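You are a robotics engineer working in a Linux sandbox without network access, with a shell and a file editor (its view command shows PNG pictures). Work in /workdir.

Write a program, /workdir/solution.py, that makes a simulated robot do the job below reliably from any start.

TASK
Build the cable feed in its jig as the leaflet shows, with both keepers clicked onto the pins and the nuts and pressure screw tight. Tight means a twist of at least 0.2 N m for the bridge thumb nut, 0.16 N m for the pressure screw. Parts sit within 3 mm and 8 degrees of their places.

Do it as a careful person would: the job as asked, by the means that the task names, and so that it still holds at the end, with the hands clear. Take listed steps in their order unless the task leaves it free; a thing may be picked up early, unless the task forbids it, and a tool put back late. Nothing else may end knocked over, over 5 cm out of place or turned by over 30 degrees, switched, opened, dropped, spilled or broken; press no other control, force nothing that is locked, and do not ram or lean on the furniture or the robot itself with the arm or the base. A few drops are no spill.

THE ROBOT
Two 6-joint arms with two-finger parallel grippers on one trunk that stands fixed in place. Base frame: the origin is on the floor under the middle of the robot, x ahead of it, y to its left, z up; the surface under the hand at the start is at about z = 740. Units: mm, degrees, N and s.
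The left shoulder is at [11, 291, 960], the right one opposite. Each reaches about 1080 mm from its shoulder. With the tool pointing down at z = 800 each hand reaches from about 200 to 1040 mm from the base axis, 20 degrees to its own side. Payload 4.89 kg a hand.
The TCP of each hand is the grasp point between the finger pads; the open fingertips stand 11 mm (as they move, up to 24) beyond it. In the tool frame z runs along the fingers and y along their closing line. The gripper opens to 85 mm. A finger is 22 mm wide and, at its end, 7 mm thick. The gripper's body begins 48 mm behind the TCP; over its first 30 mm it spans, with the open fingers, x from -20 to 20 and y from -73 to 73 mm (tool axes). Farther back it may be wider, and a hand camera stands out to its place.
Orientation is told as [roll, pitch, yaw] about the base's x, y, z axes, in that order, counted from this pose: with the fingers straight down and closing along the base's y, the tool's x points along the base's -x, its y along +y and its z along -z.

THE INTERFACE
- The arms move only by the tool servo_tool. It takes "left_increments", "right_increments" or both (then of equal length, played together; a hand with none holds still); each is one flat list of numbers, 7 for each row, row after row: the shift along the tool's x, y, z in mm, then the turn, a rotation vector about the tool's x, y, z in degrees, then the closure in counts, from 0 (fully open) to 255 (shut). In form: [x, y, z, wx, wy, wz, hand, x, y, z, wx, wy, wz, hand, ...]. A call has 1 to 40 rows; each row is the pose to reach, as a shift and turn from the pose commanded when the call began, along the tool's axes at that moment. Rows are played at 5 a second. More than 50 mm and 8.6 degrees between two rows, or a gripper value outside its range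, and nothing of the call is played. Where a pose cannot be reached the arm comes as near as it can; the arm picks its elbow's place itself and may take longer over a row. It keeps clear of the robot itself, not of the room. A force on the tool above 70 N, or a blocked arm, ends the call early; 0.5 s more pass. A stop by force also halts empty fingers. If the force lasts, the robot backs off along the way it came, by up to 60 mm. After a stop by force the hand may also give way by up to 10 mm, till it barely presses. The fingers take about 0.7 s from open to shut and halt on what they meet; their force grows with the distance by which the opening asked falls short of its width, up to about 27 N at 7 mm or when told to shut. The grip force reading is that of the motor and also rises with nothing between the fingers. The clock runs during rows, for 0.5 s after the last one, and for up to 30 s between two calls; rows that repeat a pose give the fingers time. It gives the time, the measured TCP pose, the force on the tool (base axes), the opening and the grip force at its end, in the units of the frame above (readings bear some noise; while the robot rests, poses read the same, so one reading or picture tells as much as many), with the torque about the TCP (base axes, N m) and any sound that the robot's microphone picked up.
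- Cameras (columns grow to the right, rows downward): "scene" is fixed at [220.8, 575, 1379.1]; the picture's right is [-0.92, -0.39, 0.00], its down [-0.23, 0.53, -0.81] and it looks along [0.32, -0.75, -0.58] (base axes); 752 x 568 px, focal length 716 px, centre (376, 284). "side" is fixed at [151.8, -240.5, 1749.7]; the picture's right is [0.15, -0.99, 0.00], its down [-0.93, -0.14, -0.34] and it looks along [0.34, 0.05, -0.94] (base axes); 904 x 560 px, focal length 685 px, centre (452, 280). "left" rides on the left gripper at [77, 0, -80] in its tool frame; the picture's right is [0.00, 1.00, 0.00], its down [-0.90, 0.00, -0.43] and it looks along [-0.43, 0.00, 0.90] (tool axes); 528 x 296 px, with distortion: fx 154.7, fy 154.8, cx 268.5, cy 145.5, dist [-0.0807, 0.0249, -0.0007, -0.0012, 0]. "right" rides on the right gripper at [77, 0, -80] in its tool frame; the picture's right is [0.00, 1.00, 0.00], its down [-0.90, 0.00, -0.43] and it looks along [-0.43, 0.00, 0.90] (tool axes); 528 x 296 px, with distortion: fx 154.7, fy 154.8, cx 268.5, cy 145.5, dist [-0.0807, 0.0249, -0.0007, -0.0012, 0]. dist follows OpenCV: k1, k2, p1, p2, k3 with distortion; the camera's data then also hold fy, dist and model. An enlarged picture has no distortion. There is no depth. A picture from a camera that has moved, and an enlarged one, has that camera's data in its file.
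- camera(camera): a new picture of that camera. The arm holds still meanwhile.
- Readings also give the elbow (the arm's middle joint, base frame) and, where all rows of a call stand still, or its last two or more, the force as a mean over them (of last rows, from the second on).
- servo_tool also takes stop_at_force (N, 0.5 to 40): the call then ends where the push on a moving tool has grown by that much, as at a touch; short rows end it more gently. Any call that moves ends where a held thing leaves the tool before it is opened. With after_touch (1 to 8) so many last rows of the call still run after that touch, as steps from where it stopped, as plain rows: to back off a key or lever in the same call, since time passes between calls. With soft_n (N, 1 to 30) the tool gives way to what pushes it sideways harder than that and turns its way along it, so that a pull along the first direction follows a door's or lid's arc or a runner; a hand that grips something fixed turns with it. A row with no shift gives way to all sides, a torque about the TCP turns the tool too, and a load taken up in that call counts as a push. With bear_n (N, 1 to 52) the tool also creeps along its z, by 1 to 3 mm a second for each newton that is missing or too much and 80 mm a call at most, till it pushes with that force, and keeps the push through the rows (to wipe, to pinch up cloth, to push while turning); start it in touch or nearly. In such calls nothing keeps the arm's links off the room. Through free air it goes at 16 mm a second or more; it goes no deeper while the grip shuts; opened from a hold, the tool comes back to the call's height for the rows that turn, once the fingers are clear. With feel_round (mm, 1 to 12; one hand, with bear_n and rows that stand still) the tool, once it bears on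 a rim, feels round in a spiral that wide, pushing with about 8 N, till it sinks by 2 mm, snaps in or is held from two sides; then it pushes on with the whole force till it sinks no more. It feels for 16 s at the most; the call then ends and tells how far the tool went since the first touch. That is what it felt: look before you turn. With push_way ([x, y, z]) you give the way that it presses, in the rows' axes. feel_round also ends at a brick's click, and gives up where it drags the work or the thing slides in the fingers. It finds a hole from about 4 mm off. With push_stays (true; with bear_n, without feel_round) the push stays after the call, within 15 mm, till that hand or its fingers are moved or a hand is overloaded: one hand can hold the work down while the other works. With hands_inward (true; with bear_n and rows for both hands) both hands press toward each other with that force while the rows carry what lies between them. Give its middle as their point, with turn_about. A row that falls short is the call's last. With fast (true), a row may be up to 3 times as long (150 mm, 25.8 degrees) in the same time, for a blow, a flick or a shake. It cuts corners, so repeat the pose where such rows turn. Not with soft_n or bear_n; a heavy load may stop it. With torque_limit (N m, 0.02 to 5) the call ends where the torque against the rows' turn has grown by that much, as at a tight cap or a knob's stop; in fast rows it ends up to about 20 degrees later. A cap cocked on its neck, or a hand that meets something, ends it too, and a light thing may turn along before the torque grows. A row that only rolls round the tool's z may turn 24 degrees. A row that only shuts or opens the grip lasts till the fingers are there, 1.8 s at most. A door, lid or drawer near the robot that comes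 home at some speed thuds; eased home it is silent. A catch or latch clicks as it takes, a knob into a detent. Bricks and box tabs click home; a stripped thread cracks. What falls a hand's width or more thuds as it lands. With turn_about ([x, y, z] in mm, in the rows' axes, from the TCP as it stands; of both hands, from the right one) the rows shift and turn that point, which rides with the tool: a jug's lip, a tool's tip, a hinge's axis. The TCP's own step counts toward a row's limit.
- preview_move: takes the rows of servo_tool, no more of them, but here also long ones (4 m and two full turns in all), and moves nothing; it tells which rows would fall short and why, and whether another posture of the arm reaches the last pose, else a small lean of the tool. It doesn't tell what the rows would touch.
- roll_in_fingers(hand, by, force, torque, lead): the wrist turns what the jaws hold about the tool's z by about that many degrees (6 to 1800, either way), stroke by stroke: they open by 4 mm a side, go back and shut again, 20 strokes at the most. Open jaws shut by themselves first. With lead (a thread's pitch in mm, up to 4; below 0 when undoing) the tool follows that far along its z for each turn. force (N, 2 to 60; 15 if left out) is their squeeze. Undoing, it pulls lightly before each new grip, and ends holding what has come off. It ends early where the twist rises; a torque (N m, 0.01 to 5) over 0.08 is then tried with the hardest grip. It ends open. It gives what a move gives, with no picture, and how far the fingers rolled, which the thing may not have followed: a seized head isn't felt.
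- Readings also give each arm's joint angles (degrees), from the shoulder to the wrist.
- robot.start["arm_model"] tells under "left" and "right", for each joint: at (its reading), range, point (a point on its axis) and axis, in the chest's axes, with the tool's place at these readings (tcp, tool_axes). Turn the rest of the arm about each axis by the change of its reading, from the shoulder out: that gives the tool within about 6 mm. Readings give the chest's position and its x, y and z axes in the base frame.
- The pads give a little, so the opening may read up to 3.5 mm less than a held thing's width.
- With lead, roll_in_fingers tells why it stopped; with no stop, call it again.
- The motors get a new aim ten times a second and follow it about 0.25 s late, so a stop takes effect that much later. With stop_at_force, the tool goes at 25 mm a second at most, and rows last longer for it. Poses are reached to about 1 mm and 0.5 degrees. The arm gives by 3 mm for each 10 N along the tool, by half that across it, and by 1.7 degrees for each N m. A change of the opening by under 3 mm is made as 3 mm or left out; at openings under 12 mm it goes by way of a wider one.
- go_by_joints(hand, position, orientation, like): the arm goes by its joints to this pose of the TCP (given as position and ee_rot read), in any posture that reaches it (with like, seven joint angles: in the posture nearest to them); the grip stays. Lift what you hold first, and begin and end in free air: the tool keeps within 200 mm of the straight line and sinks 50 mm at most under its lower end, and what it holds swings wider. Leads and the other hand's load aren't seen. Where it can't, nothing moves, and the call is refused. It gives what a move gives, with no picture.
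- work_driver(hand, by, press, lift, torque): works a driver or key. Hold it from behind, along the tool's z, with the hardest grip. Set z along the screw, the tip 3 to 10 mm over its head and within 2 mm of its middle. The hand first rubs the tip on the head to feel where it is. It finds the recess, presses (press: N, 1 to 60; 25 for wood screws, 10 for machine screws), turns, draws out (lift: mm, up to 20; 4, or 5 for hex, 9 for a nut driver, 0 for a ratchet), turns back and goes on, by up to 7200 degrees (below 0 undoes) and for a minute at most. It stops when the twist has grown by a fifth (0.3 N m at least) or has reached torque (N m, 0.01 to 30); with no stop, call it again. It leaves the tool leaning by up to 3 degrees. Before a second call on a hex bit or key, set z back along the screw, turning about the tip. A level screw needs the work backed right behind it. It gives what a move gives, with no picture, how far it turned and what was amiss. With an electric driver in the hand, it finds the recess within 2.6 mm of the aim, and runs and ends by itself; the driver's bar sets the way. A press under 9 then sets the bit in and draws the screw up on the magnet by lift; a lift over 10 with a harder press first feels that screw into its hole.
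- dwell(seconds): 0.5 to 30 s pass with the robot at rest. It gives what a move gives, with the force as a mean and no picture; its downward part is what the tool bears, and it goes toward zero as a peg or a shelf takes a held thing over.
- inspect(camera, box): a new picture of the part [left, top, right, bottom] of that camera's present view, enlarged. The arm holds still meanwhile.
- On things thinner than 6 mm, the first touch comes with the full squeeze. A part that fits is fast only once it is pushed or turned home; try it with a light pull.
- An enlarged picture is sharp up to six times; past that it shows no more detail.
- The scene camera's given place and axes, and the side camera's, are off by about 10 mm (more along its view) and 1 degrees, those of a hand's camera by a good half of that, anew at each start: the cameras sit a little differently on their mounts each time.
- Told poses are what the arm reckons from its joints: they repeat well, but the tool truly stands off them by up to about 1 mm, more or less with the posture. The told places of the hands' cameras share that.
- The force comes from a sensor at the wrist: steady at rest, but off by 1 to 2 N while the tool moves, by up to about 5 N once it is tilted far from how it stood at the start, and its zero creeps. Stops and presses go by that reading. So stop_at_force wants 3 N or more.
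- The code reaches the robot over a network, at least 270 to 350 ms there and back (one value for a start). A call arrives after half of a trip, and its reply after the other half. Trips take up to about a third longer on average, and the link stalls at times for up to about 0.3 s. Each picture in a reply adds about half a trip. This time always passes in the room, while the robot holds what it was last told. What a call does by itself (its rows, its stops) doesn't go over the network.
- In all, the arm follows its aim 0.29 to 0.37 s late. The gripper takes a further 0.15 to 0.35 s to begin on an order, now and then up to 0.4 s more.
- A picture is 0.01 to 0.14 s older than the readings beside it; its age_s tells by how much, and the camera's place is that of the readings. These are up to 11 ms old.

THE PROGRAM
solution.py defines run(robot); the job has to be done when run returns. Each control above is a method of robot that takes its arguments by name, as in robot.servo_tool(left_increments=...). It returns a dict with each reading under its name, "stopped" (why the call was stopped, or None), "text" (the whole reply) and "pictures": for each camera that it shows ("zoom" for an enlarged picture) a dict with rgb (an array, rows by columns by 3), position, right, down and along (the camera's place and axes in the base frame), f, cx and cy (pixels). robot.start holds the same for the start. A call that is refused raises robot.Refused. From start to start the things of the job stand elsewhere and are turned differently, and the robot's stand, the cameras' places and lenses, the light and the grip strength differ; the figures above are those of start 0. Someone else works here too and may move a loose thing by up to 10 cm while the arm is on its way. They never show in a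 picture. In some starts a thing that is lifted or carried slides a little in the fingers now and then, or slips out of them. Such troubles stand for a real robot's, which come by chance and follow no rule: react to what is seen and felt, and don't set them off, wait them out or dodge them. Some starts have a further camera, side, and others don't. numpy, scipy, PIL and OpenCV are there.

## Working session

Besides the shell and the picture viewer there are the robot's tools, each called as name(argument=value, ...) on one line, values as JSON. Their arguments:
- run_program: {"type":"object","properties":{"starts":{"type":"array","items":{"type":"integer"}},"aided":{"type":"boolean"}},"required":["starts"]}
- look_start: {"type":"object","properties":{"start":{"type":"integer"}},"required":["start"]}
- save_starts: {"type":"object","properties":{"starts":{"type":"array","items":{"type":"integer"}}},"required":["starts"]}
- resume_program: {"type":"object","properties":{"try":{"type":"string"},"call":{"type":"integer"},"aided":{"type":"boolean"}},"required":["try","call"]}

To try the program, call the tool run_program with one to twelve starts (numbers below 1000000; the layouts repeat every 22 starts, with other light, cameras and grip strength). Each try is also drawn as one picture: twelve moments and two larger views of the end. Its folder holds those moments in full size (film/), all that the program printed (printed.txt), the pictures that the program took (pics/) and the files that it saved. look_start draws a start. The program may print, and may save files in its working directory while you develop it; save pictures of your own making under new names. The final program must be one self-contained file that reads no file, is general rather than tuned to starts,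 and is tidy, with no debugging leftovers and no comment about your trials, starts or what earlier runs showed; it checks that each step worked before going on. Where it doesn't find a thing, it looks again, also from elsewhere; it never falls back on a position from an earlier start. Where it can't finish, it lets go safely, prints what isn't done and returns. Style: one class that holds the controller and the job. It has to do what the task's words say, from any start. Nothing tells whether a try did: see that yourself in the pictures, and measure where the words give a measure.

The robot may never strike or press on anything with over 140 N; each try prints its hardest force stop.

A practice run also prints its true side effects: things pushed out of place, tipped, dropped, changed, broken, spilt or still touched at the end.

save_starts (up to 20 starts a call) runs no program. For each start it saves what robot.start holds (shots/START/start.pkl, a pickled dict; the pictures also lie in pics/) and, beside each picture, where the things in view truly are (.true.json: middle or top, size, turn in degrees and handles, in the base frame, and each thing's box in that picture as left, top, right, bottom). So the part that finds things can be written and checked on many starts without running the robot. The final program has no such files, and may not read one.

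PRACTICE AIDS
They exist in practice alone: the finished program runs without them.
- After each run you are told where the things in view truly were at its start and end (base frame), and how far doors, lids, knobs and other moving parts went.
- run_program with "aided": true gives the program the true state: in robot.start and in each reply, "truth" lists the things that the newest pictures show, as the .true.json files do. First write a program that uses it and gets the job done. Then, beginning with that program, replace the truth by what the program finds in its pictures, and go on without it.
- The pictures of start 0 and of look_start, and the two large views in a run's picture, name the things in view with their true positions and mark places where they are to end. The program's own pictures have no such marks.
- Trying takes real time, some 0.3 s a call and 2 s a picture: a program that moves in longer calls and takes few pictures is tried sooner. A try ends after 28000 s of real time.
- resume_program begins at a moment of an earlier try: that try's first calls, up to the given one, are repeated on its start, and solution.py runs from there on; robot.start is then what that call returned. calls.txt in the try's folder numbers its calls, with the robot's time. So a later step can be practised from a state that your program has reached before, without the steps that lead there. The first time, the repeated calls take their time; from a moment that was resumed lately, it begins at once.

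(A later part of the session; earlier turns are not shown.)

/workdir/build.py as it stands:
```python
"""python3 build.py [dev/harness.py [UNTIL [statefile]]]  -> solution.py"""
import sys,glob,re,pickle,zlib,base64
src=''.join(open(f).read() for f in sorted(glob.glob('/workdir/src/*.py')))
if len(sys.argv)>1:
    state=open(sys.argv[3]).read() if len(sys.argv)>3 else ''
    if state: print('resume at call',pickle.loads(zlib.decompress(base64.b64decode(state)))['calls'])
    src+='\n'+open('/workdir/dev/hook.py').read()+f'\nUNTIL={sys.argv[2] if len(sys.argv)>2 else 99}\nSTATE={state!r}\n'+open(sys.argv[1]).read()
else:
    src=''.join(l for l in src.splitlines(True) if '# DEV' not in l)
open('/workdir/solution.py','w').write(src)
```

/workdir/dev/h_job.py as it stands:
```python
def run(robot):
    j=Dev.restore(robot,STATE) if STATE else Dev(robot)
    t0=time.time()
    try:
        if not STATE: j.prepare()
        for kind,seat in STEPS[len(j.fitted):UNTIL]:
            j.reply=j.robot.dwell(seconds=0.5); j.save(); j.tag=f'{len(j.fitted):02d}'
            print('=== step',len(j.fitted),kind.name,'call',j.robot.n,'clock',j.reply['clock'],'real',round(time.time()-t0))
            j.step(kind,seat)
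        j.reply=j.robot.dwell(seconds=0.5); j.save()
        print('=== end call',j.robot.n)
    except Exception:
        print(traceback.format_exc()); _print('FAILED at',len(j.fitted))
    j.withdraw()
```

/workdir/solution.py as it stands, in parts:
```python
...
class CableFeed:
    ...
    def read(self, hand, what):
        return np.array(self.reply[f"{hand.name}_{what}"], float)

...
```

View /workdir/pics/m.png

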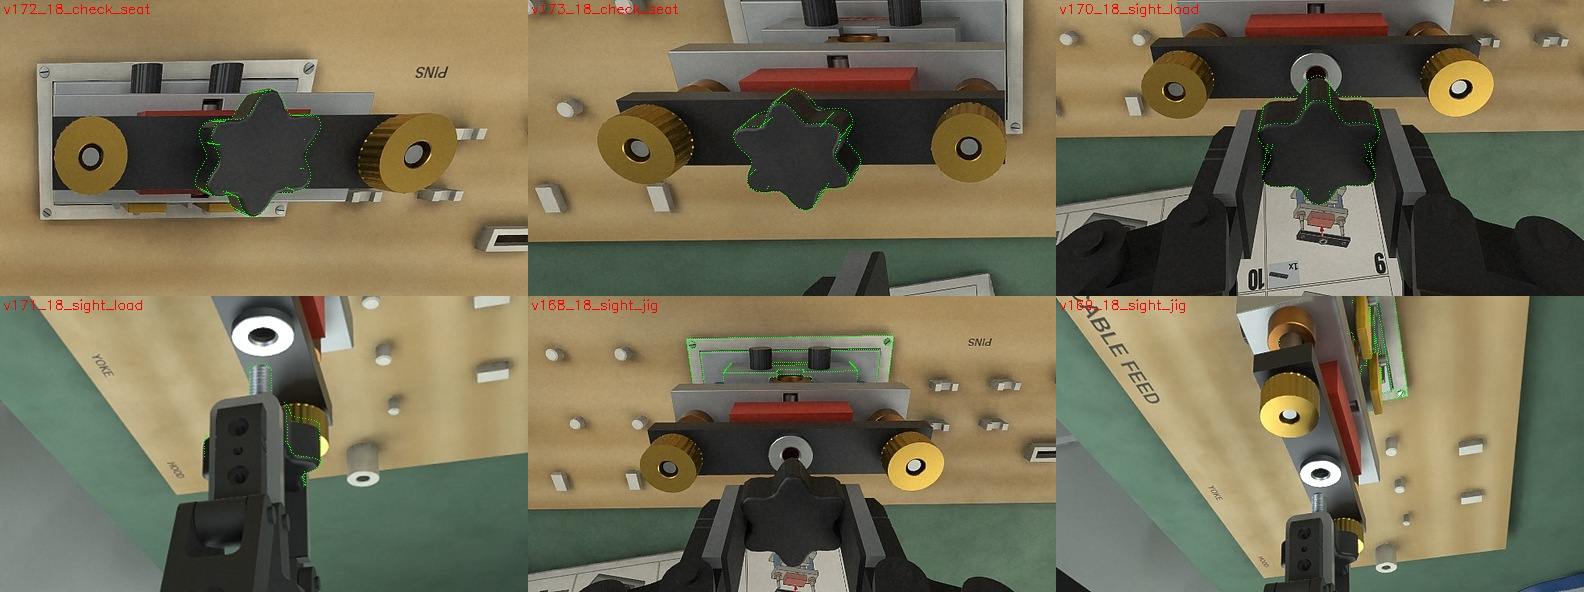

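```bash
cd /workdir; python3 build.py dev/h_job.py; python3 -c "import ast;ast.parse(open('solution.py').read())"; grep -n "^STATE\|^UNTIL" solution.py | cut -c1-80
```

```text
1816:UNTIL=99
1817:STATE=''
```

run_program(starts=[25,26,27,28,31,33,34,36,37,40,41,42])

```text
start 25: the program ran to its end; ended at 1918 s after 625 calls; force stops 0; side effects: none; picture: runs/017_start25/film.png
truly, at the start (base frame, mm): lower roller middle [536.0, 282.0, 775.0], turned 155.0 degrees; axle pin middle [624.0, 170.0, 770.0], turned -90.0 degrees; cable guide middle [670.0, 280.0, 774.0], turned -90.0 degrees; spring sleeve middle [481.0, -205.0, 784.0], turned -150.0 degrees; post bushing middle [550.0, -135.0, 769.0], turned 28.0 degrees; lower roller middle [499.0, 119.0, 775.0], turned 118.0 degrees; axle pin middle [624.0, 220.0, 770.0], turned -90.0 degrees; cable guide middle [670.0, 338.0, 774.0], turned -90.0 degrees; spring sleeve middle [491.0, -101.0, 784.0], turned -92.0 degrees; post bushing middle [484.0, -158.0, 769.0], turned 120.0 degrees; roller yoke middle [487.0, -23.0, 769.0], turned 13.0 degrees; top roller middle [728.0, 247.0, 775.0], turned 11.0 degrees; roller hood middle [484.0, -315.0, 750.0], turned 22.0 degrees; feed bridge middle [695.0, -140.0, 770.0], turned -90.0 degrees; pin keeper middle [600.0, 280.0, 776.0], turned -90.0 degrees; bridge thumb nut middle [557.0, -232.0, 765.0], turned -62.0 degrees
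truly, at the end (base frame, mm): lower roller middle [611.0, 24.0, 787.0], turned 89.0 degrees; axle pin middle [610.0, 66.0, 788.0], turned -90.0 degrees; cable guide middle [628.0, 45.0, 803.0], turned -90.0 degrees; spring sleeve middle [610.0, -12.0, 794.0], turned -143.0 degrees; post bushing middle [611.0, 102.0, 835.0], turned 28.0 degrees; lower roller middle [611.0, 66.0, 787.0], turned -90.0 degrees; axle pin middle [609.0, 24.0, 788.0], turned -91.0 degrees; cable guide middle [593.0, 45.0, 803.0], turned -90.0 degrees; spring sleeve middle [610.0, 102.0, 794.0], turned -92.0 degrees; post bushing middle [610.0, -12.0, 835.0], turned 119.0 degrees; roller yoke middle [610.0, 45.0, 833.0], turned -90.0 degrees; top roller middle [611.0, 45.0, 831.0], turned -90.0 degrees; roller hood middle [610.0, 45.0, 847.0], turned -91.0 degrees; feed bridge middle [610.0, 45.0, 870.0], turned -90.0 degrees; pin keeper middle [639.0, 66.0, 799.0], turned -90.0 degrees; bridge thumb nut middle [610.0, -12.0, 881.0], turned -114.0 degrees

start 26: the simulator could not run this start; take another

start 27: the program ran to its end; ended at 613 s after 256 calls; force stops 0; side effects: work shirt was pushed out of place; feed pin1 is still touched; work shirt is still touched; picture: runs/017_start27/film.png
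truly, at the start (base frame, mm): lower roller middle [774.0, 116.0, 775.0], turned 42.0 degrees; axle pin middle [674.0, 170.0, 770.0], turned -90.0 degrees; cable guide middle [720.0, 280.0, 774.0], turned -90.0 degrees; spring sleeve middle [537.0, -7.0, 784.0], turned -81.0 degrees; post bushing middle [589.0, -310.0, 752.0], turned 10.0 degrees; lower roller middle [812.0, 332.0, 750.0], turned -124.0 degrees; axle pin middle [674.0, 220.0, 770.0], turned -90.0 degrees; cable guide middle [720.0, 338.0, 774.0], turned -90.0 degrees; spring sleeve middle [725.0, -13.0, 784.0], turned -167.0 degrees; post bushing middle [556.0, -272.0, 769.0], turned 179.0 degrees; roller yoke middle [541.0, -138.0, 769.0], turned 87.0 degrees; top roller middle [589.0, 55.0, 775.0], turned -101.0 degrees; roller hood middle [687.0, -320.0, 750.0], turned -31.0 degrees; feed bridge middle [745.0, -140.0, 770.0], turned -90.0 degrees; pin keeper middle [650.0, 280.0, 776.0], turned -90.0 degrees; bridge thumb nut middle [604.0, -243.0, 765.0], turned 38.0 degrees
truly, at the end (base frame, mm): lower roller middle [660.0, 66.0, 787.0], turned 90.0 degrees; axle pin middle [627.0, 48.0, 789.0], turned -96.0 degrees; cable guide middle [721.0, 280.0, 774.0], turned -90.0 degrees; spring sleeve middle [538.0, -7.0, 784.0], turned -81.0 degrees; post bushing middle [589.0, -310.0, 752.0], turned 10.0 degrees; lower roller middle [661.0, 23.0, 787.0], turned -90.0 degrees; axle pin middle [595.0, 450.0, 905.0], turned 40.0 degrees; cable guide middle [721.0, 338.0, 774.0], turned -90.0 degrees; spring sleeve middle [726.0, -13.0, 784.0], turned -167.0 degrees; post bushing middle [557.0, -272.0, 769.0], turned 179.0 degrees; roller yoke middle [542.0, -138.0, 769.0], turned 87.0 degrees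; top roller middle [590.0, 28.0, 775.0], turned -124.0 degrees; roller hood middle [687.0, -320.0, 750.0], turned -31.0 degrees; feed bridge middle [746.0, -140.0, 770.0], turned -90.0 degrees; pin keeper middle [651.0, 280.0, 776.0], turned -90.0 degrees; bridge thumb nut middle [605.0, -243.0, 765.0], turned 38.0 degrees
FAILED at 2

start 28: the program ran to its end; ended at 2019 s after 661 calls; force stops 0; side effects: none; picture: runs/017_start28/film.png
truly, at the start (base frame, mm): lower roller middle [546.0, 7.0, 775.0], turned -2.0 degrees; axle pin middle [474.0, 70.0, 770.0], turned -90.0 degrees; cable guide middle [520.0, 180.0, 774.0], turned -90.0 degrees; spring sleeve middle [411.0, -201.0, 784.0], turned -68.0 degrees; post bushing middle [409.0, -334.0, 769.0], turned 70.0 degrees; lower roller middle [616.0, 149.0, 750.0], turned -90.0 degrees; axle pin middle [474.0, 120.0, 770.0], turned -90.0 degrees; cable guide middle [520.0, 238.0, 774.0], turned -90.0 degrees; spring sleeve middle [497.0, -403.0, 767.0], turned -25.0 degrees; post bushing middle [554.0, -352.0, 769.0], turned 26.0 degrees; roller yoke middle [357.0, -215.0, 769.0], turned -90.0 degrees; top roller middle [290.0, 219.0, 758.0], turned -165.0 degrees; roller hood middle [550.0, -116.0, 767.0], turned 129.0 degrees; feed bridge middle [545.0, -240.0, 770.0], turned -90.0 degrees; pin keeper middle [450.0, 180.0, 776.0], turned -90.0 degrees; bridge thumb nut middle [370.0, -110.0, 765.0], turned -39.0 degrees
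truly, at the end (base frame, mm): lower roller middle [461.0, -35.0, 787.0], turned 90.0 degrees; axle pin middle [459.0, -34.0, 788.0], turned -90.0 degrees; cable guide middle [478.0, -55.0, 803.0], turned -91.0 degrees; spring sleeve middle [461.0, 2.0, 794.0], turned -74.0 degrees; post bushing middle [460.0, 2.0, 835.0], turned 67.0 degrees; lower roller middle [461.0, -76.0, 787.0], turned -90.0 degrees; axle pin middle [459.0, -76.0, 788.0], turned -90.0 degrees; cable guide middle [442.0, -55.0, 803.0], turned -90.0 degrees; spring sleeve middle [460.0, -112.0, 794.0], turned -21.0 degrees; post bushing middle [460.0, -112.0, 835.0], turned 32.0 degrees; roller yoke middle [460.0, -55.0, 833.0], turned -90.0 degrees; top roller middle [460.0, -55.0, 831.0], turned 89.0 degrees; roller hood middle [460.0, -55.0, 847.0], turned 89.0 degrees; feed bridge middle [460.0, -55.0, 870.0], turned -90.0 degrees; pin keeper middle [489.0, -34.0, 799.0], turned -90.0 degrees; bridge thumb nut middle [460.0, 2.0, 881.0], turned -93.0 degrees

start 31: the simulator could not run this start; take another

start 33: the program ran to its end; ended at 2403 s after 859 calls; force stops 0; side effects: none; picture: runs/017_start33/film.png
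truly, at the start (base frame, mm): lower roller middle [605.0, 96.0, 775.0], turned -178.0 degrees; axle pin middle [524.0, 20.0, 770.0], turned -90.0 degrees; cable guide middle [570.0, 130.0, 774.0], turned -90.0 degrees; spring sleeve middle [414.0, -467.0, 767.0], turned -92.0 degrees; post bushing middle [585.0, -479.0, 752.0], turned -165.0 degrees; lower roller middle [321.0, 189.0, 758.0], turned 74.0 degrees; axle pin middle [524.0, 70.0, 770.0], turned -90.0 degrees; cable guide middle [570.0, 188.0, 774.0], turned -90.0 degrees; spring sleeve middle [398.0, -241.0, 784.0], turned -126.0 degrees; post bushing middle [483.0, -453.0, 752.0], turned -76.0 degrees; roller yoke middle [415.0, -370.0, 769.0], turned -83.0 degrees; top roller middle [387.0, -25.0, 775.0], turned -52.0 degrees; roller hood middle [621.0, -162.0, 767.0], turned 116.0 degrees; feed bridge middle [595.0, -290.0, 770.0], turned -90.0 degrees; pin keeper middle [500.0, 130.0, 776.0], turned -90.0 degrees; bridge thumb nut middle [566.0, -394.0, 765.0], turned 16.0 degrees
truly, at the end (base frame, mm): lower roller middle [511.0, -84.0, 787.0], turned -90.0 degrees; axle pin middle [509.0, -84.0, 788.0], turned -90.0 degrees; cable guide middle [492.0, -105.0, 803.0], turned -91.0 degrees; spring sleeve middle [510.0, -161.0, 794.0], turned -104.0 degrees; post bushing middle [510.0, -162.0, 835.0], turned -37.0 degrees; lower roller middle [511.0, -126.0, 787.0], turned -91.0 degrees; axle pin middle [509.0, -126.0, 788.0], turned -91.0 degrees; cable guide middle [528.0, -105.0, 803.0], turned -91.0 degrees; spring sleeve middle [511.0, -47.0, 794.0], turned -137.0 degrees; post bushing middle [511.0, -48.0, 835.0], turned 12.0 degrees; roller yoke middle [511.0, -105.0, 833.0], turned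 -90.0 degrees; top roller middle [511.0, -105.0, 831.0], turned -90.0 degrees; roller hood middle [511.0, -105.0, 847.0], turned 90.0 degrees; feed bridge middle [510.0, -105.0, 870.0], turned -90.0 degrees; pin keeper middle [539.0, -84.0, 799.0], turned -90.0 degrees; bridge thumb nut middle [510.0, -162.0, 881.0], turned -32.0 degrees

start 34: the simulator could not run this start; take another

start 36: the program ran to its end; ended at 2184 s after 728 calls; force stops 0; side effects: none; picture: runs/017_start36/film.png
truly, at the start (base frame, mm): lower roller middle [587.0, 121.0, 775.0], turned -127.0 degrees; axle pin middle [674.0, 170.0, 770.0], turned -90.0 degrees; cable guide middle [720.0, 280.0, 774.0], turned -90.0 degrees; spring sleeve middle [741.0, -300.0, 767.0], turned 54.0 degrees; post bushing middle [733.0, -23.0, 769.0], turned 89.0 degrees; lower roller middle [804.0, 88.0, 750.0], turned -124.0 degrees; axle pin middle [674.0, 220.0, 770.0], turned -90.0 degrees; cable guide middle [720.0, 338.0, 774.0], turned -90.0 degrees; spring sleeve middle [564.0, -256.0, 784.0], turned 78.0 degrees; post bushing middle [832.0, -164.0, 752.0], turned 17.0 degrees; roller yoke middle [555.0, -70.0, 769.0], turned 79.0 degrees; top roller middle [767.0, 311.0, 775.0], turned -74.0 degrees; roller hood middle [601.0, -306.0, 750.0], turned 177.0 degrees; feed bridge middle [745.0, -140.0, 770.0], turned -90.0 degrees; pin keeper middle [650.0, 280.0, 776.0], turned -90.0 degrees; bridge thumb nut middle [684.0, -114.0, 765.0], turned 143.0 degrees
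truly, at the end (base frame, mm): lower roller middle [660.0, 24.0, 787.0], turned 90.0 degrees; axle pin middle [659.0, 66.0, 788.0], turned -90.0 degrees; cable guide middle [678.0, 45.0, 803.0], turned -90.0 degrees; spring sleeve middle [660.0, -12.0, 794.0], turned 62.0 degrees; post bushing middle [661.0, 102.0, 835.0], turned 138.0 degrees; lower roller middle [661.0, 66.0, 787.0], turned -90.0 degrees; axle pin middle [659.0, 24.0, 788.0], turned -90.0 degrees; cable guide middle [642.0, 45.0, 803.0], turned -90.0 degrees; spring sleeve middle [661.0, 102.0, 794.0], turned 75.0 degrees; post bushing middle [660.0, -12.0, 835.0], turned 75.0 degrees; roller yoke middle [660.0, 45.0, 833.0], turned -90.0 degrees; top roller middle [661.0, 45.0, 831.0], turned -91.0 degrees; roller hood middle [660.0, 45.0, 847.0], turned 90.0 degrees; feed bridge middle [660.0, 45.0, 870.0], turned -90.0 degrees; pin keeper middle [689.0, 66.0, 799.0], turned -90.0 degrees; bridge thumb nut middle [660.0, -12.0, 881.0], turned 29.0 degrees

start 37: the simulator could not run this start; take another

start 40: the program ran to its end; ended at 2462 s after 851 calls; force stops 0; side effects: none; picture: runs/017_start40/film.png
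truly, at the start (base frame, mm): lower roller middle [549.0, 80.0, 775.0], turned 48.0 degrees; axle pin middle [474.0, 120.0, 770.0], turned -90.0 degrees; cable guide middle [520.0, 230.0, 774.0], turned -90.0 degrees; spring sleeve middle [529.0, -347.0, 767.0], turned 13.0 degrees; post bushing middle [427.0, -222.0, 769.0], turned -33.0 degrees; lower roller middle [343.0, 21.0, 775.0], turned -128.0 degrees; axle pin middle [474.0, 170.0, 770.0], turned -90.0 degrees; cable guide middle [520.0, 288.0, 774.0], turned -90.0 degrees; spring sleeve middle [607.0, -131.0, 750.0], turned 91.0 degrees; post bushing middle [521.0, -296.0, 769.0], turned -86.0 degrees; roller yoke middle [331.0, -175.0, 769.0], turned 67.0 degrees; top roller middle [314.0, 268.0, 775.0], turned -165.0 degrees; roller hood middle [362.0, -351.0, 761.0], turned -29.0 degrees; feed bridge middle [545.0, -190.0, 770.0], turned -90.0 degrees; pin keeper middle [450.0, 230.0, 776.0], turned -90.0 degrees; bridge thumb nut middle [473.0, -368.0, 748.0], turned -169.0 degrees
truly, at the end (base frame, mm): lower roller middle [461.0, -26.0, 787.0], turned 90.0 degrees; axle pin middle [460.0, 16.0, 788.0], turned -90.0 degrees; cable guide middle [442.0, -5.0, 803.0], turned 90.0 degrees; spring sleeve middle [460.0, -62.0, 794.0], turned 16.0 degrees; post bushing middle [461.0, 52.0, 835.0], turned -49.0 degrees; lower roller middle [461.0, 16.0, 787.0], turned -90.0 degrees; axle pin middle [459.0, -26.0, 788.0], turned -90.0 degrees; cable guide middle [478.0, -5.0, 803.0], turned -90.0 degrees; spring sleeve middle [461.0, 52.0, 794.0], turned -165.0 degrees; post bushing middle [460.0, -62.0, 835.0], turned -89.0 degrees; roller yoke middle [460.0, -5.0, 833.0], turned -90.0 degrees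; top roller middle [461.0, -5.0, 831.0], turned 90.0 degrees; roller hood middle [460.0, -5.0, 847.0], turned -90.0 degrees; feed bridge middle [460.0, -5.0, 870.0], turned -90.0 degrees; pin keeper middle [489.0, 16.0, 799.0], turned -90.0 degrees; bridge thumb nut middle [460.0, -62.0, 881.0], turned -50.0 degrees

start 41: the program ran to its end; ended at 2195 s after 812 calls; force stops 0; side effects: none; picture: runs/017_start41/film.png
truly, at the start (base frame, mm): lower roller middle [430.0, 108.0, 750.0], turned -119.0 degrees; axle pin middle [624.0, 170.0, 770.0], turned -90.0 degrees; cable guide middle [670.0, 280.0, 774.0], turned -90.0 degrees; spring sleeve middle [679.0, -242.0, 784.0], turned -45.0 degrees; post bushing middle [566.0, -117.0, 769.0], turned 30.0 degrees; lower roller middle [677.0, 118.0, 775.0], turned 60.0 degrees; axle pin middle [624.0, 220.0, 770.0], turned -90.0 degrees; cable guide middle [670.0, 338.0, 774.0], turned -90.0 degrees; spring sleeve middle [606.0, -51.0, 784.0], turned 149.0 degrees; post bushing middle [578.0, -298.0, 750.0], turned -6.0 degrees; roller yoke middle [507.0, -115.0, 769.0], turned -90.0 degrees; top roller middle [439.0, 320.0, 758.0], turned 45.0 degrees; roller hood middle [512.0, -230.0, 767.0], turned -179.0 degrees; feed bridge middle [695.0, -140.0, 770.0], turned -90.0 degrees; pin keeper middle [600.0, 280.0, 776.0], turned -90.0 degrees; bridge thumb nut middle [530.0, -16.0, 765.0], turned -65.0 degrees
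truly, at the end (base frame, mm): lower roller middle [611.0, 23.0, 787.0], turned 90.0 degrees; axle pin middle [624.0, 170.0, 770.0], turned -90.0 degrees; cable guide middle [670.0, 280.0, 774.0], turned -90.0 degrees; spring sleeve middle [679.0, -242.0, 784.0], turned -45.0 degrees; post bushing middle [566.0, -117.0, 769.0], turned 30.0 degrees; lower roller middle [611.0, 65.0, 787.0], turned -90.0 degrees; axle pin middle [624.0, 220.0, 770.0], turned -90.0 degrees; cable guide middle [670.0, 338.0, 774.0], turned -90.0 degrees; spring sleeve middle [606.0, -51.0, 784.0], turned 149.0 degrees; post bushing middle [578.0, -298.0, 750.0], turned -6.0 degrees; roller yoke middle [507.0, -115.0, 769.0], turned -90.0 degrees; top roller middle [439.0, 320.0, 758.0], turned 45.0 degrees; roller hood middle [512.0, -230.0, 767.0], turned -179.0 degrees; feed bridge middle [695.0, -140.0, 770.0], turned -90.0 degrees; pin keeper middle [600.0, 280.0, 776.0], turned -90.0 degrees; bridge thumb nut middle [530.0, -16.0, 765.0], turned -66.0 degrees
FAILED at 1

start 42: the program ran to its end; ended at 2499 s after 761 calls; force stops 0; side effects: none; picture: runs/017_start42/film.png
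truly, at the start (base frame, mm): lower roller middle [373.0, 83.0, 758.0], turned 168.0 degrees; axle pin middle [574.0, 120.0, 770.0], turned -90.0 degrees; cable guide middle [620.0, 230.0, 774.0], turned -90.0 degrees; spring sleeve middle [624.0, -77.0, 784.0], turned -51.0 degrees; post bushing middle [544.0, -358.0, 752.0], turned -145.0 degrees; lower roller middle [490.0, 236.0, 775.0], turned 128.0 degrees; axle pin middle [574.0, 170.0, 770.0], turned -90.0 degrees; cable guide middle [620.0, 288.0, 774.0], turned -90.0 degrees; spring sleeve middle [491.0, -62.0, 784.0], turned -99.0 degrees; post bushing middle [540.0, -246.0, 769.0], turned 52.0 degrees; roller yoke middle [457.0, -165.0, 769.0], turned -90.0 degrees; top roller middle [411.0, 159.0, 775.0], turned 45.0 degrees; roller hood middle [489.0, -363.0, 759.0], turned 104.0 degrees; feed bridge middle [645.0, -190.0, 770.0], turned -90.0 degrees; pin keeper middle [550.0, 230.0, 776.0], turned -90.0 degrees; bridge thumb nut middle [612.0, -332.0, 765.0], turned 176.0 degrees
truly, at the end (base frame, mm): lower roller middle [561.0, 16.0, 787.0], turned -90.0 degrees; axle pin middle [560.0, 16.0, 788.0], turned -90.0 degrees; cable guide middle [578.0, -5.0, 803.0], turned -90.0 degrees; spring sleeve middle [559.0, -62.0, 794.0], turned -44.0 degrees; post bushing middle [560.0, -62.0, 835.0], turned 141.0 degrees; lower roller middle [561.0, -26.0, 787.0], turned 90.0 degrees; axle pin middle [559.0, -26.0, 788.0], turned -90.0 degrees; cable guide middle [542.0, -5.0, 803.0], turned -90.0 degrees; spring sleeve middle [561.0, 52.0, 794.0], turned -106.0 degrees; post bushing middle [561.0, 52.0, 835.0], turned 54.0 degrees; roller yoke middle [560.0, -5.0, 833.0], turned -90.0 degrees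; top roller middle [560.0, -4.0, 831.0], turned -90.0 degrees; roller hood middle [560.0, -5.0, 847.0], turned 90.0 degrees; feed bridge middle [560.0, -5.0, 870.0], turned -90.0 degrees; pin keeper middle [589.0, 16.0, 799.0], turned -90.0 degrees; bridge thumb nut middle [560.0, -62.0, 881.0], turned 123.0 degrees
```

```bash
cd /workdir; for d in runs/017_*; do echo "## $d"; grep -E "^===|Trouble|SOUND|Error" $d/log.txt 2>/dev/null | awk '/^===/{s=$3" "$4" "$5; next}{print "   ["s"]", substr($0,1,130)}' | grep -v "heard: snap"; done
```

```text
## runs/017_start25
## runs/017_start26
## runs/017_start27
   [2 axle pin] Trouble: the axle pin is not in its place.
   [2 axle pin] Trouble: the axle pin sticks.
   [2 axle pin] Trouble: the axle pin sticks.
   [2 axle pin] Trouble: the left hand was held up.
   [2 axle pin] Trouble: the left hand was held up.
   [2 axle pin] Trouble: the left hand was held up.
   [2 axle pin]     raise RuntimeError(f"the {kind.name} could not be fitted")
   [2 axle pin] RuntimeError: the axle pin could not be fitted
   [2 axle pin] Trouble: the left hand was held up.
## runs/017_start28
   [15 feed bridge] Trouble: the feed bridge is not in its place.
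## runs/017_start31
## runs/017_start33
   [8 cable guide] Trouble: the cable guide does not go in.
   [8 cable guide] Trouble: the cable guide does not go in.
   [9 cable guide] Trouble: the cable guide does not go in.
   [9 cable guide] Trouble: the cable guide does not go in.
   [10 roller yoke] Trouble: the roller yoke is no longer where it was.
## runs/017_start34
## runs/017_start36
   [12 post bushing] Trouble: the post bushing is not in its place.
## runs/017_start37
## runs/017_start40
   [1 lower roller] Trouble: the lower roller is no longer where it was.
   [8 cable guide] Trouble: the cable guide does not go in.
   [8 cable guide] Trouble: the cable guide does not go in.
   [9 cable guide] Trouble: the cable guide does not go in.
   [12 post bushing] Trouble: the post bushing is not in its place.
## runs/017_start41
   [0 lower roller] Trouble: the lower roller does not go in.
   [0 lower roller] Trouble: the lower roller does not go in.
   [0 lower roller] Trouble: the lower roller does not go in.
   [0 lower roller] Trouble: the lower roller does not go in.
   [0 lower roller] Trouble: the lower roller is no longer where it was.
   [1 lower roller] Trouble: no lower roller is in sight.
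   [1 lower roller] Trouble: no lower roller is in sight.
   [1 lower roller] Trouble: no lower roller is in sight.
   [1 lower roller] Trouble: the lower roller is not in its place.
   [1 lower roller] Trouble: no lower roller is in sight.
   [1 lower roller] Trouble: no lower roller is in sight.
   [1 lower roller]     raise RuntimeError(f"the {kind.name} could not be fitted")
   [1 lower roller] RuntimeError: the lower roller could not be fitted
## runs/017_start42
   [9 cable guide] Trouble: the cable guide does not go in.
   [14 roller hood] Trouble: the roller hood slipped out of the fingers.
   [17 thumb nut] Trouble: the thumb nut is not tight.
```

```bash
cd /workdir; awk '/=== step 2/{f=1} f' runs/017_start27/log.txt | grep -v "^twin\|   fits\|^watch\|jig seen" | cut -c1-210 | head -70
```

```text
=== step 2 axle pin call 125 clock 274.7 real 1304
examine axle pin -> axle pin [ 13.99 124.27  13.  ] [0. 0. 1.] 0.79 0.63
plan left fit 1.9 30 [-22.51 128.96  30.53 -15.     0.     0.     0.  ]
last look 0.79 0.61 [-0.78 -0.04 -0.01] [-0.   -0.07 -0.84]
  call 135 left {'stop_at_force': 7} at [-23.32 129.36  30.35] off aim [-0.08 -0.1  -0.12] F [-0.4 -0.7  0.1] w 30.0 | 
clasp axle pin 16 15.9
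in hand 0.73 [-0.52 -1.   -6.15] [ 0.   -8.98  0.11]
  call 146 left {'stop_at_force': 7} at [-96.7   22.27  47.86] off aim [-64.     0.34  -0.77] F [ 0.  -0.2  0.1] w 15.5 | stopped in row 6 (left hand): the force on the tool changed by as much as was asked; the
insert [0. 0. 0.] [-61.5    0.34  -0.77] [-0.    0.11 -0.12]
  call 148 left {'stop_at_force': 7} at [-96.7   21.87  48.86] off aim [-64.   -0.4   0.1] F [-0.3 -0.2  0.2] w 15.5 | stopped in row 4 (left hand): the force on the tool changed by as much as was asked; the c
insert [0.   0.34 0.13] [-61.5   -0.06   0.23] [-0.    0.11 -0.12]
  call 150 left {'stop_at_force': 7} at [-96.5   22.47  47.16] off aim [-63.8   0.2   0.2] F [-0.6 -0.5 -0.2] w 15.5 | stopped in row 4 (left hand): the force on the tool changed by as much as was asked; the c
insert [ 0.    0.34 -1.67] [-61.3    0.54  -1.47] [-0.    0.11  0.38]
  call 152 left {'stop_at_force': 7} at [-96.7   23.27  48.26] off aim [-64.     0.22  -0.05] F [-0.2 -0.6  0. ] w 15.5 | stopped in row 4 (left hand): the force on the tool changed by as much as was asked; the
insert [ 0.    1.12 -0.32] [-61.5    1.34  -0.37] [ 0.1  -0.29 -0.14]
  call 154 left {'stop_at_force': 7} at [-96.4   21.27  46.76] off aim [-63.71  -0.22  -0.65] F [-0.7 -0.3 -0.2] w 15.5 | stopped in row 5 (left hand): the force on the tool changed by as much as was asked; the
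insert [ 0.   -0.44 -1.22] [-61.21  -0.66  -1.87] [-0.3   0.01 -0.07]
  call 156 left {'stop_at_force': 7} at [-96.5   23.17  47.86] off aim [-63.8    0.12   0.45] F [ 0.  -0.2  0.5] w 15.5 | stopped in row 4 (left hand): the force on the tool changed by as much as was asked; the
insert [ 0.    1.12 -1.22] [-61.3    1.24  -0.77] [ 0.39  0.11 -0.08]
  call 158 left {'stop_at_force': 7} at [-96.    21.37  48.85] off aim [-63.3   -0.12   0.55] F [-0.7 -0.5 -0.1] w 15.5 | stopped in row 4 (left hand): the force on the tool changed by as much as was asked; the
insert [ 0.   -0.44 -0.32] [-60.8   -0.56   0.23] [-0.3   0.01  0.43]
  call 160 left {'stop_at_force': 7} at [-96.1   23.27  48.96] off aim [-63.4    0.1   -0.46] F [ 0.1 -0.3  0.5] w 15.5 | stopped in row 4 (left hand): the force on the tool changed by as much as was asked; the
insert [0.   1.24 0.79] [-60.9    1.34   0.33] [ 0.1  -0.29 -0.04]
  call 162 left {'stop_at_force': 7} at [-95.8   23.87  48.65] off aim [-63.1   -0.09   0.18] F [-0.3 -0.3  0. ] w 15.5 | stopped in row 4 (left hand): the force on the tool changed by as much as was asked; the
insert [ 0.    2.04 -0.16] [-60.6    1.94   0.03] [-0.    0.41 -0.02]
  call 164 left {'stop_at_force': 7} at [-95.3   24.17  46.85] off aim [-62.61   0.21  -0.39] F [ 0.3 -0.7 -0.3] w 15.5 | stopped in row 4 (left hand): the force on the tool changed by as much as was asked; the
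insert [ 0.    2.04 -1.39] [-60.11   2.24  -1.77] [ 0.   -0.29 -0.02]
  call 166 left {'stop_at_force': 7} at [-95.    22.87  46.15] off aim [-62.31  -0.3   -0.14] F [ 0.3 -0.4  0.1] w 15.5 | stopped in row 5 (left hand): the force on the tool changed by as much as was asked; the
insert [ 0.    1.24 -2.33] [-59.81   0.94  -2.47] [ 0.1  -0.29 -0.04]
  call 168 left {'stop_at_force': 7} at [-94.2   21.87  46.65] off aim [-61.51  -0.09   0.57] F [ 0.5 -0.4  0.3] w 15.5 | stopped in row 4 (left hand): the force on the tool changed by as much as was asked; the
insert [ 0.    0.03 -2.54] [-59.01  -0.06  -1.98] [-0.    0.41 -0.02]
  call 170 left {'stop_at_force': 7} at [-83.    21.17  46.93] off aim [-50.31   0.28   0.23] F [ 0.  -0.4  0. ] w 15.5 | stopped in row 10 (left hand): the force on the tool changed by as much as was asked; th
insert [ 0.   -1.03 -1.93] [-47.81  -0.76  -1.69] [ 0.   -0.29 -0.02]
  call 171 left {'bear_n': 14, 'push_way': [-0.9885022899179605, -0.0016020481760004493, -0.15119740827338934]} at [-50.9   20.56  49.88] off aim [32.1  -0.61  2.95] F [-6.5  1.4  8.3] w 15.5 | 
pushed 14 [-15.4   -1.36   1.35]
  call 173 left {'bear_n': 14, 'push_way': [-0.9885035486221568, 0.000143277923171927, -0.15119759863450147]} at [-38.5   20.76  50.76] off aim [12.1   0.2   0.78] F [-10.8   1.    6.3] w 15.5 | 
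pushed 14 [-2.7  -1.06  2.43]
  call 175 left {'bear_n': 18, 'push_way': [-0.9882381535877843, 0.00014327792317192704, -0.15292263163064945]} at [-34.2   20.66  51.35] off aim [ 3.7  -0.2   0.29] F [-18.    0.6   6.1] w 15.5 | 
pushed 18 [ 0.9  -1.07  2.52]
seated axle pin 0.18 0.3 [-0.15 -0.17 -0.12] [-0.   -0.95 -0.32]
seated axle pin 0.19 0.28 [-0.45 -0.84 -0.41] [ 0.    0.16 -0.01]
Trouble: the axle pin is not in its place.
seated axle pin 0.2 0.34 [-0.09 -0.27  0.1 ] [ 0.   -0.52  0.24]
seated axle pin 0.21 0.35 [-0.08 -0.72  0.02] [ 0.   -0.66 -0.19]
survey 0 [('bridge', [84, -186, 11], 1.0, 1.11), ('yoke', [-120, -182, 8], 1.0, 1.12), ('screw', [-4, -298, 32], 1.0, 1.0), ('hood', [25, -365, -7], 1.0, 1.02), ('sleeve', [65, -58, 27], 1.0, 1.13), ('sleeve', 
examine axle pin -> axle pin [ 14.26 174.35  13.  ] [0. 0. 1.] 0.82 0.63
plan left fit 0.0 30 [-22.24 174.35  31.15   0.     0.     0.     0.  ]
last look 0.86 0.71 [-1.11  0.31 -0.02] [-0.   -0.02 -0.85]
  call 215 left {'stop_at_force': 7} at [-23.01 175.76  30.95] off aim [ 0.34  0.56 -0.16] F [ 0.1 -0.3  0.9] w 30.0 | 
clasp axle pin 16 15.5
in hand 0.74 [-2.14 -5.18 -8.05] [-0.   -8.33  0.01]
  call 226 left {'stop_at_force': 7} at [-94.5   26.27  45.75] off aim [-59.73   0.09  -0.83] F [0.3 0.1 0. ] w 15.5 | stopped in row 8 (left hand): the force on the tool changed by as much as was asked; the c
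insert [0. 0. 0.] [-57.23   0.09  -0.83] [ 0.21 -0.13  0.06]
  call 228 left {'stop_at_force': 7} at [-83.    26.77  46.23] off aim [-48.23   0.5   -0.42] F [-0.6 -0.3  0.2] w 15.5 | stopped in row 10 (left hand): the force on the tool changed by as much as was asked; th
insert [0.   0.09 0.07] [-45.73   0.59  -0.35] [-0.19  0.17  0.01]
  call 229 left {'bear_n': 14, 'push_way': [-0.989025304431915, -0.0003724532788759645, -0.14774575618917937]} at [-51.5   26.56  49.48] off aim [31.51 -0.2   3.25] F [-12.6  -0.4   7.9] w 15.5 | 
pushed 14 [-14.13   0.69   2.99]
  call 231 left {'bear_n': 14, 'push_way': [-0.9876965814996627, 0.0010698246894599564, -0.1563787657228895]} at [-50.8   26.06  50.28] off aim [ 0.6 -0.8  0.7] F [-14.1  -0.1   6.5] w 15.5 | 
pushed 14 [-13.43   0.49   4.29]
  call 233 left {'bear_n': 18, 'push_way': [-0.9876965814996624, 0.0013427553556645121, -0.15637666034909223]} at [-49.59  25.66  51.68] off aim [ 1.1 -1.   0.8] F [-16.7  -0.3   7.2] w 15.5 | 
pushed 18 [-12.32   0.29   5.89]
Trouble: the axle pin sticks.
in hand 0.41 [ 12.23   5.27 -16.02] [  0.01 -26.63  -0.03]
  call 243 left {'stop_at_force': 7} at [-75.91  18.37  40.42] off aim [-52.87   0.11  -0.49] F [ 2.2 -0.3  1.1] w 15.5 | stopped in row 10 (left hand): the force on the tool changed by as much as was asked; th
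insert [0. 0. 0.] [-50.37   0.11  -0.49] [ 0.25 -0.78  0.01]
  call 244 left {'bear_n': 14, 'push_way': [-0.8270619015858222, -0.003260198103916333, -0.5621013983736086]} at [-52.21  17.76  41.68] off aim [23.7  -0.6   1.26] F [-12.4  -0.8   8. ] w 15.5 | 
pushed 14 [-26.67  -0.5    0.77]
  call 246 left {'bear_n': 14, 'push_way': [-0.8296948346906794, 0.0008881152614851068, -0.5582165283641182]} at [-51.71  17.76  41.88] off aim [ 0.5 -0.   0.2] F [-13.8   1.2   8.3] w 15.5 | 
pushed 14 [-26.37  -0.5    0.87]
  call 248 left {'bear_n': 18, 'push_way': [-0.8296948346906794, 0.0008881152614851068, -0.5582165283641182]} at [-50.61  18.06  43.08] off aim [1.3 0.3 1.3] F [-17.8   0.4   8.8] w 15.5 | 
```

```bash
cd /workdir; grep -v "^twin\|   fits\|^watch\|jig seen\|^  call" runs/017_start41/log.txt | cut -c1-200 | awk '/^insert/{n++; if(n>4)next} !/^insert/{n=0} 1' | head -75
```

```text
calib left 7 [-10.01  -0.14  -5.32  -0.14   0.07   0.85] 0.79 jig at [609.64  43.51 757.29] [ 0.05 -0.07 -0.13]
calib pose (3.400584387749841, 1.4035667075180949) clock: 53.8 | left_position: [510.8, 473.5, 1068.3] | left_ee_rot: [-0.2, 0.0, -0.3] | left_wrist_force: [0.4, 0.4, 0.0] | left_torque: [-0.05, 0.06,
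calib pose (11.092757311457866, 13.825530432695771) clock: 71.1 | left_position: [510.5, 473.5, 1068.5] | left_ee_rot: [-0.2, 0.0, -0.3] | left_wrist_force: [0.2, 0.7, -0.3] | left_torque: [-0.13, -0.
calib right 7 [ 1.95  6.38 26.12  0.49 -0.95  2.17] 0.57 jig at [608.51  44.37 754.28] [ 0.29  0.1  -2.25]
survey 0 [('bridge', [91, -182, 10], 1.0, 0.75), ('yoke', [-98, -163, 8], 1.0, 0.76), ('hood', [-93, -278, 10], 1.0, 1.02), ('sleeve', [74, -283, 30], 1.0, 0.81), ('sleeve', [150, -520, -29], -0.3, 0.
=== step 0 lower roller call 53 clock 111.8 real 1182
examine lower roller -> lower roller [-180.12   62.93   -7.1 ] [ 1. -0. -0.] 1.14 0.78
plan left pass 1.3 50 [-180.12   62.93    9.72    0.      0.      0.      7.27]
last look 1.05 0.81 [-0.02 -0.28 -0.02] [-0.01 -0.04 -0.  ]
clasp lower roller 36 35.7
meeting 0 [-110.     74.14  254.14  -45.      0.      0.     75.  ] [-110.      8.5   296.01   45.     -0.      0.      0.  ]
in hand 0.71 [ 1.21 -0.06  0.99] [-0.09  3.29 -0.  ]
clasp lower roller 20 20.4
in hand 0.6 [ 2.85  0.91 -1.64] [0.01 0.   0.28]
insert [0. 0. 0.] [-0.3   0.2  11.19] [ 0.22 -0.07 -0.04]
insert [0.6 0.2 0. ] [ 0.08  0.52 11.19] [-0.38  0.22  0.06]
insert [-1.2  0.2  0. ] [-0.7   0.09 11.09] [-0.38  0.02 -0.04]
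insert [0.15 0.98 0.  ] [-0.14  1.11 11.29] [-0.38  0.12 -0.04]
Trouble: the lower roller does not go in.
in hand 0.65 [ 0.34 -0.08  0.16] [-0.02 -0.    0.13]
insert [0. 0. 0.] [ 0.32 -0.16 10.89] [-0.08  0.04 -0.02]
insert [ 1.22 -0.16  0.  ] [ 0.3   0.44 10.99] [-0.08  0.04 -0.02]
insert [-0.58 -0.16  0.  ] [ 0.44 -0.66 11.1 ] [-0.18 -0.06 -0.02]
insert [0.77 0.62 0.  ] [ 0.31  0.24 11.19] [ 0.02 -0.06  0.08]
Trouble: the lower roller does not go in.
set down [ -65. -390.  -17.] [ -65.8  -385.44   30.2   -15.      0.02    0.    -89.6 ] [ 0.   -0.87  0.5 ] [0.01 0.56 3.2 ]
examine lower roller -> lower roller [67.43 72.91 17.84] [0. 0. 1.] 0.88 0.7
plan left fit 1.0 34 [67.43 72.91 48.86  0.    0.    0.   59.34]
last look 1.07 0.84 [0.02 0.41 0.02] [0.   0.01 0.35]
clasp lower roller 20 20.1
in hand 0.81 [-4.02 -3.04 -0.62] [-0.05  0.    0.03]
insert [0. 0. 0.] [ 0.1   0.08 32.7 ] [ 0.05 -0.18 -0.  ]
insert [1.   0.08 0.  ] [ 1.2   0.48 32.7 ] [-0.15  0.22 -0.  ]
insert [-0.8   0.08  0.  ] [-0.7  -0.42 32.8 ] [ 0.15 -0.18 -0.  ]
insert [0.55 0.86 0.  ] [ 0.09  1.38 32.7 ] [ 0.05 -0.18 -0.  ]
Trouble: the lower roller does not go in.
in hand 0.78 [ 0.27 -0.26 -0.11] [0.06 0.   0.03]
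insert [0. 0. 0.] [ 0.63 -0.28 32.91] [-0.45  0.05 -0.03]
insert [ 1.53 -0.28  0.  ] [ 0.63 -0.48 32.91] [ 0.25 -0.15 -0.03]
insert [-0.27 -0.28  0.  ] [-0.17  0.01 33.01] [ 0.05  0.25 -0.03]
insert [1.08 0.5  0.  ] [ 0.62  0.72 32.91] [ 0.25 -0.15 -0.03]
Trouble: the lower roller does not go in.
set down [-65. 390. -17.] [-61.71 393.75  31.13  -0.    -0.02   0.   -89.94] [0. 0. 1.] [-0.26  0.13  0.91]
examine lower roller -> lower roller [ -60.21 -393.11    0.84] [-0.  0.  1.] 0.74 0.45
plan right fit 1.5 34 [ -60.21 -393.11   31.86    0.      0.      0.     87.63]
last look 0.28 0.21 [-1.56  2.85  0.01] [0.   0.   0.16]
Trouble: the lower roller is no longer where it was.
seated lower roller 0.5 0.3 [-0.09 -0.03 -0.84] [-0.   -0.66 -0.14]
seated lower roller 0.47 0.28 [-0.28  0.19 -0.12] [-0.   -0.95 -0.08]
survey 0 [('bridge', [91, -182, 10], 1.0, 0.76), ('yoke', [-97, -163, 7], -1.0, 0.74), ('hood', [-93, -279, 10], 1.0, 1.01), ('sleeve', [75, -287, 24], 1.0, 0.79), ('sleeve', [168, -485, -23], 0.0, 0.
examine lower roller -> lower roller [ -63.19 -395.01    2.76] [-0.25  0.    0.97] 0.55 0.27
examine lower roller -> lower roller [-62.3  391.85  -0.15] [0.03 0.16 0.99] 0.78 0.67
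plan left fit 2.3 34 [-63.08 395.09  30.69  -6.    -1.46   0.    89.45]
last look 0.98 0.62 [ 0.47 -1.51  0.01] [ 0.   -0.02 -0.96]
clasp lower roller 20 20.1
in hand 0.8 [-3.59 -2.05 -2.31] [-0.11  0.    0.01]
insert [0. 0. 0.] [ 1.03  0.16 33.29] [-0.15 -0.22  0.22]
insert [1.93 0.16 0.  ] [ 1.73  0.56 33.29] [ 0.35  0.08 -0.28]
insert [0.13 0.16 0.  ] [ 0.23 -0.25 33.19] [-0.25  0.28  0.12]
insert [1.48 0.94 0.  ] [ 1.33  1.46 33.39] [ 0.05 -0.12  0.12]
seated lower roller 0.76 0.43 [ 0.36 -0.91 -0.28] [-0.    0.94 -0.42]
seated lower roller 0.76 0.43 [ 0.47 -0.91 -0.31] [ 0.    0.65 -0.33]
=== step 1 lower roller call 337 clock 701.0 real 1870
survey 0 [('bridge', [91, -182, 10], 1.0, 0.77), ('yoke', [-98, -163, 8], 1.0, 0.78), ('hood', [-93, -278, 10], 1.0, 1.04), ('sleeve', [75, -287, 24], 1.0, 0.8), ('sleeve', [145, -516, -18], -0.3, 0.6
examine lower roller -> lower roller [ -63.72 -394.76    2.7 ] [-0.24  0.    0.97] 0.55 0.26
survey 1 [('bridge', [93, -183, 9], 1.0, 0.78), ('yoke', [-96, -158, 8], 1.0, 0.68), ('hood', [-83, -273, 10], 1.0, 0.72), ('sleeve', [79, -289, 19], 1.0, 0.89), ('sleeve', [-1, -100, 27], 1.0, 0.66),
examine lower roller -> top roller [ -64.29 -394.24    1.56] [0.81 0.   0.58] 0.56 0.25
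survey 2 [('bridge', [95, -184, 10], -1.0, 0.73), ('yoke', [-93, -164, 8], 1.0, 0.67), ('hood', [-89, -276, 7], 1.0, 0.71), ('sleeve', [82, -291, 22], 1.0, 0.73), ('roller', [-171, 276, 0], 1.0, 1.0),
examine lower roller -> top roller [  18.86 -303.91   18.56] [0.81 0.   0.58] 0.42 0.15
Trouble: no lower roller is in sight.
seated lower roller 0.23 0.18 [0.24 1.47 0.53] [ 0.   -0.19  0.07]
seated lower roller 0.27 0.22 [ 0.53 -1.7  37.44] [-0.   -2.12 -0.24]
survey 0 [('bridge', [91, -182, 11], 1.0, 0.77), ('yoke', [-97, -163, 8], 1.0, 0.78), ('hood', [-93, -278, 10], 1.0, 1.03), ('sleeve', [75, -287, 24], 1.0, 0.8), ('sleeve', [179, -501, -50], 0.0, 0.78
examine lower roller -> top roller [ -64.58 -395.49    3.23] [0.95 0.   0.31] 0.59 0.26
survey 0 [('bridge', [91, -182, 10], 1.0, 0.76), ('yoke', [-97, -163, 8], 1.0, 0.78), ('hood', [-85, -278, 10], 1.0, 0.93), ('sleeve', [75, -288, 23], 1.0, 0.78), ('sleeve', [181, -487, -37], 0.0, 0.7
```

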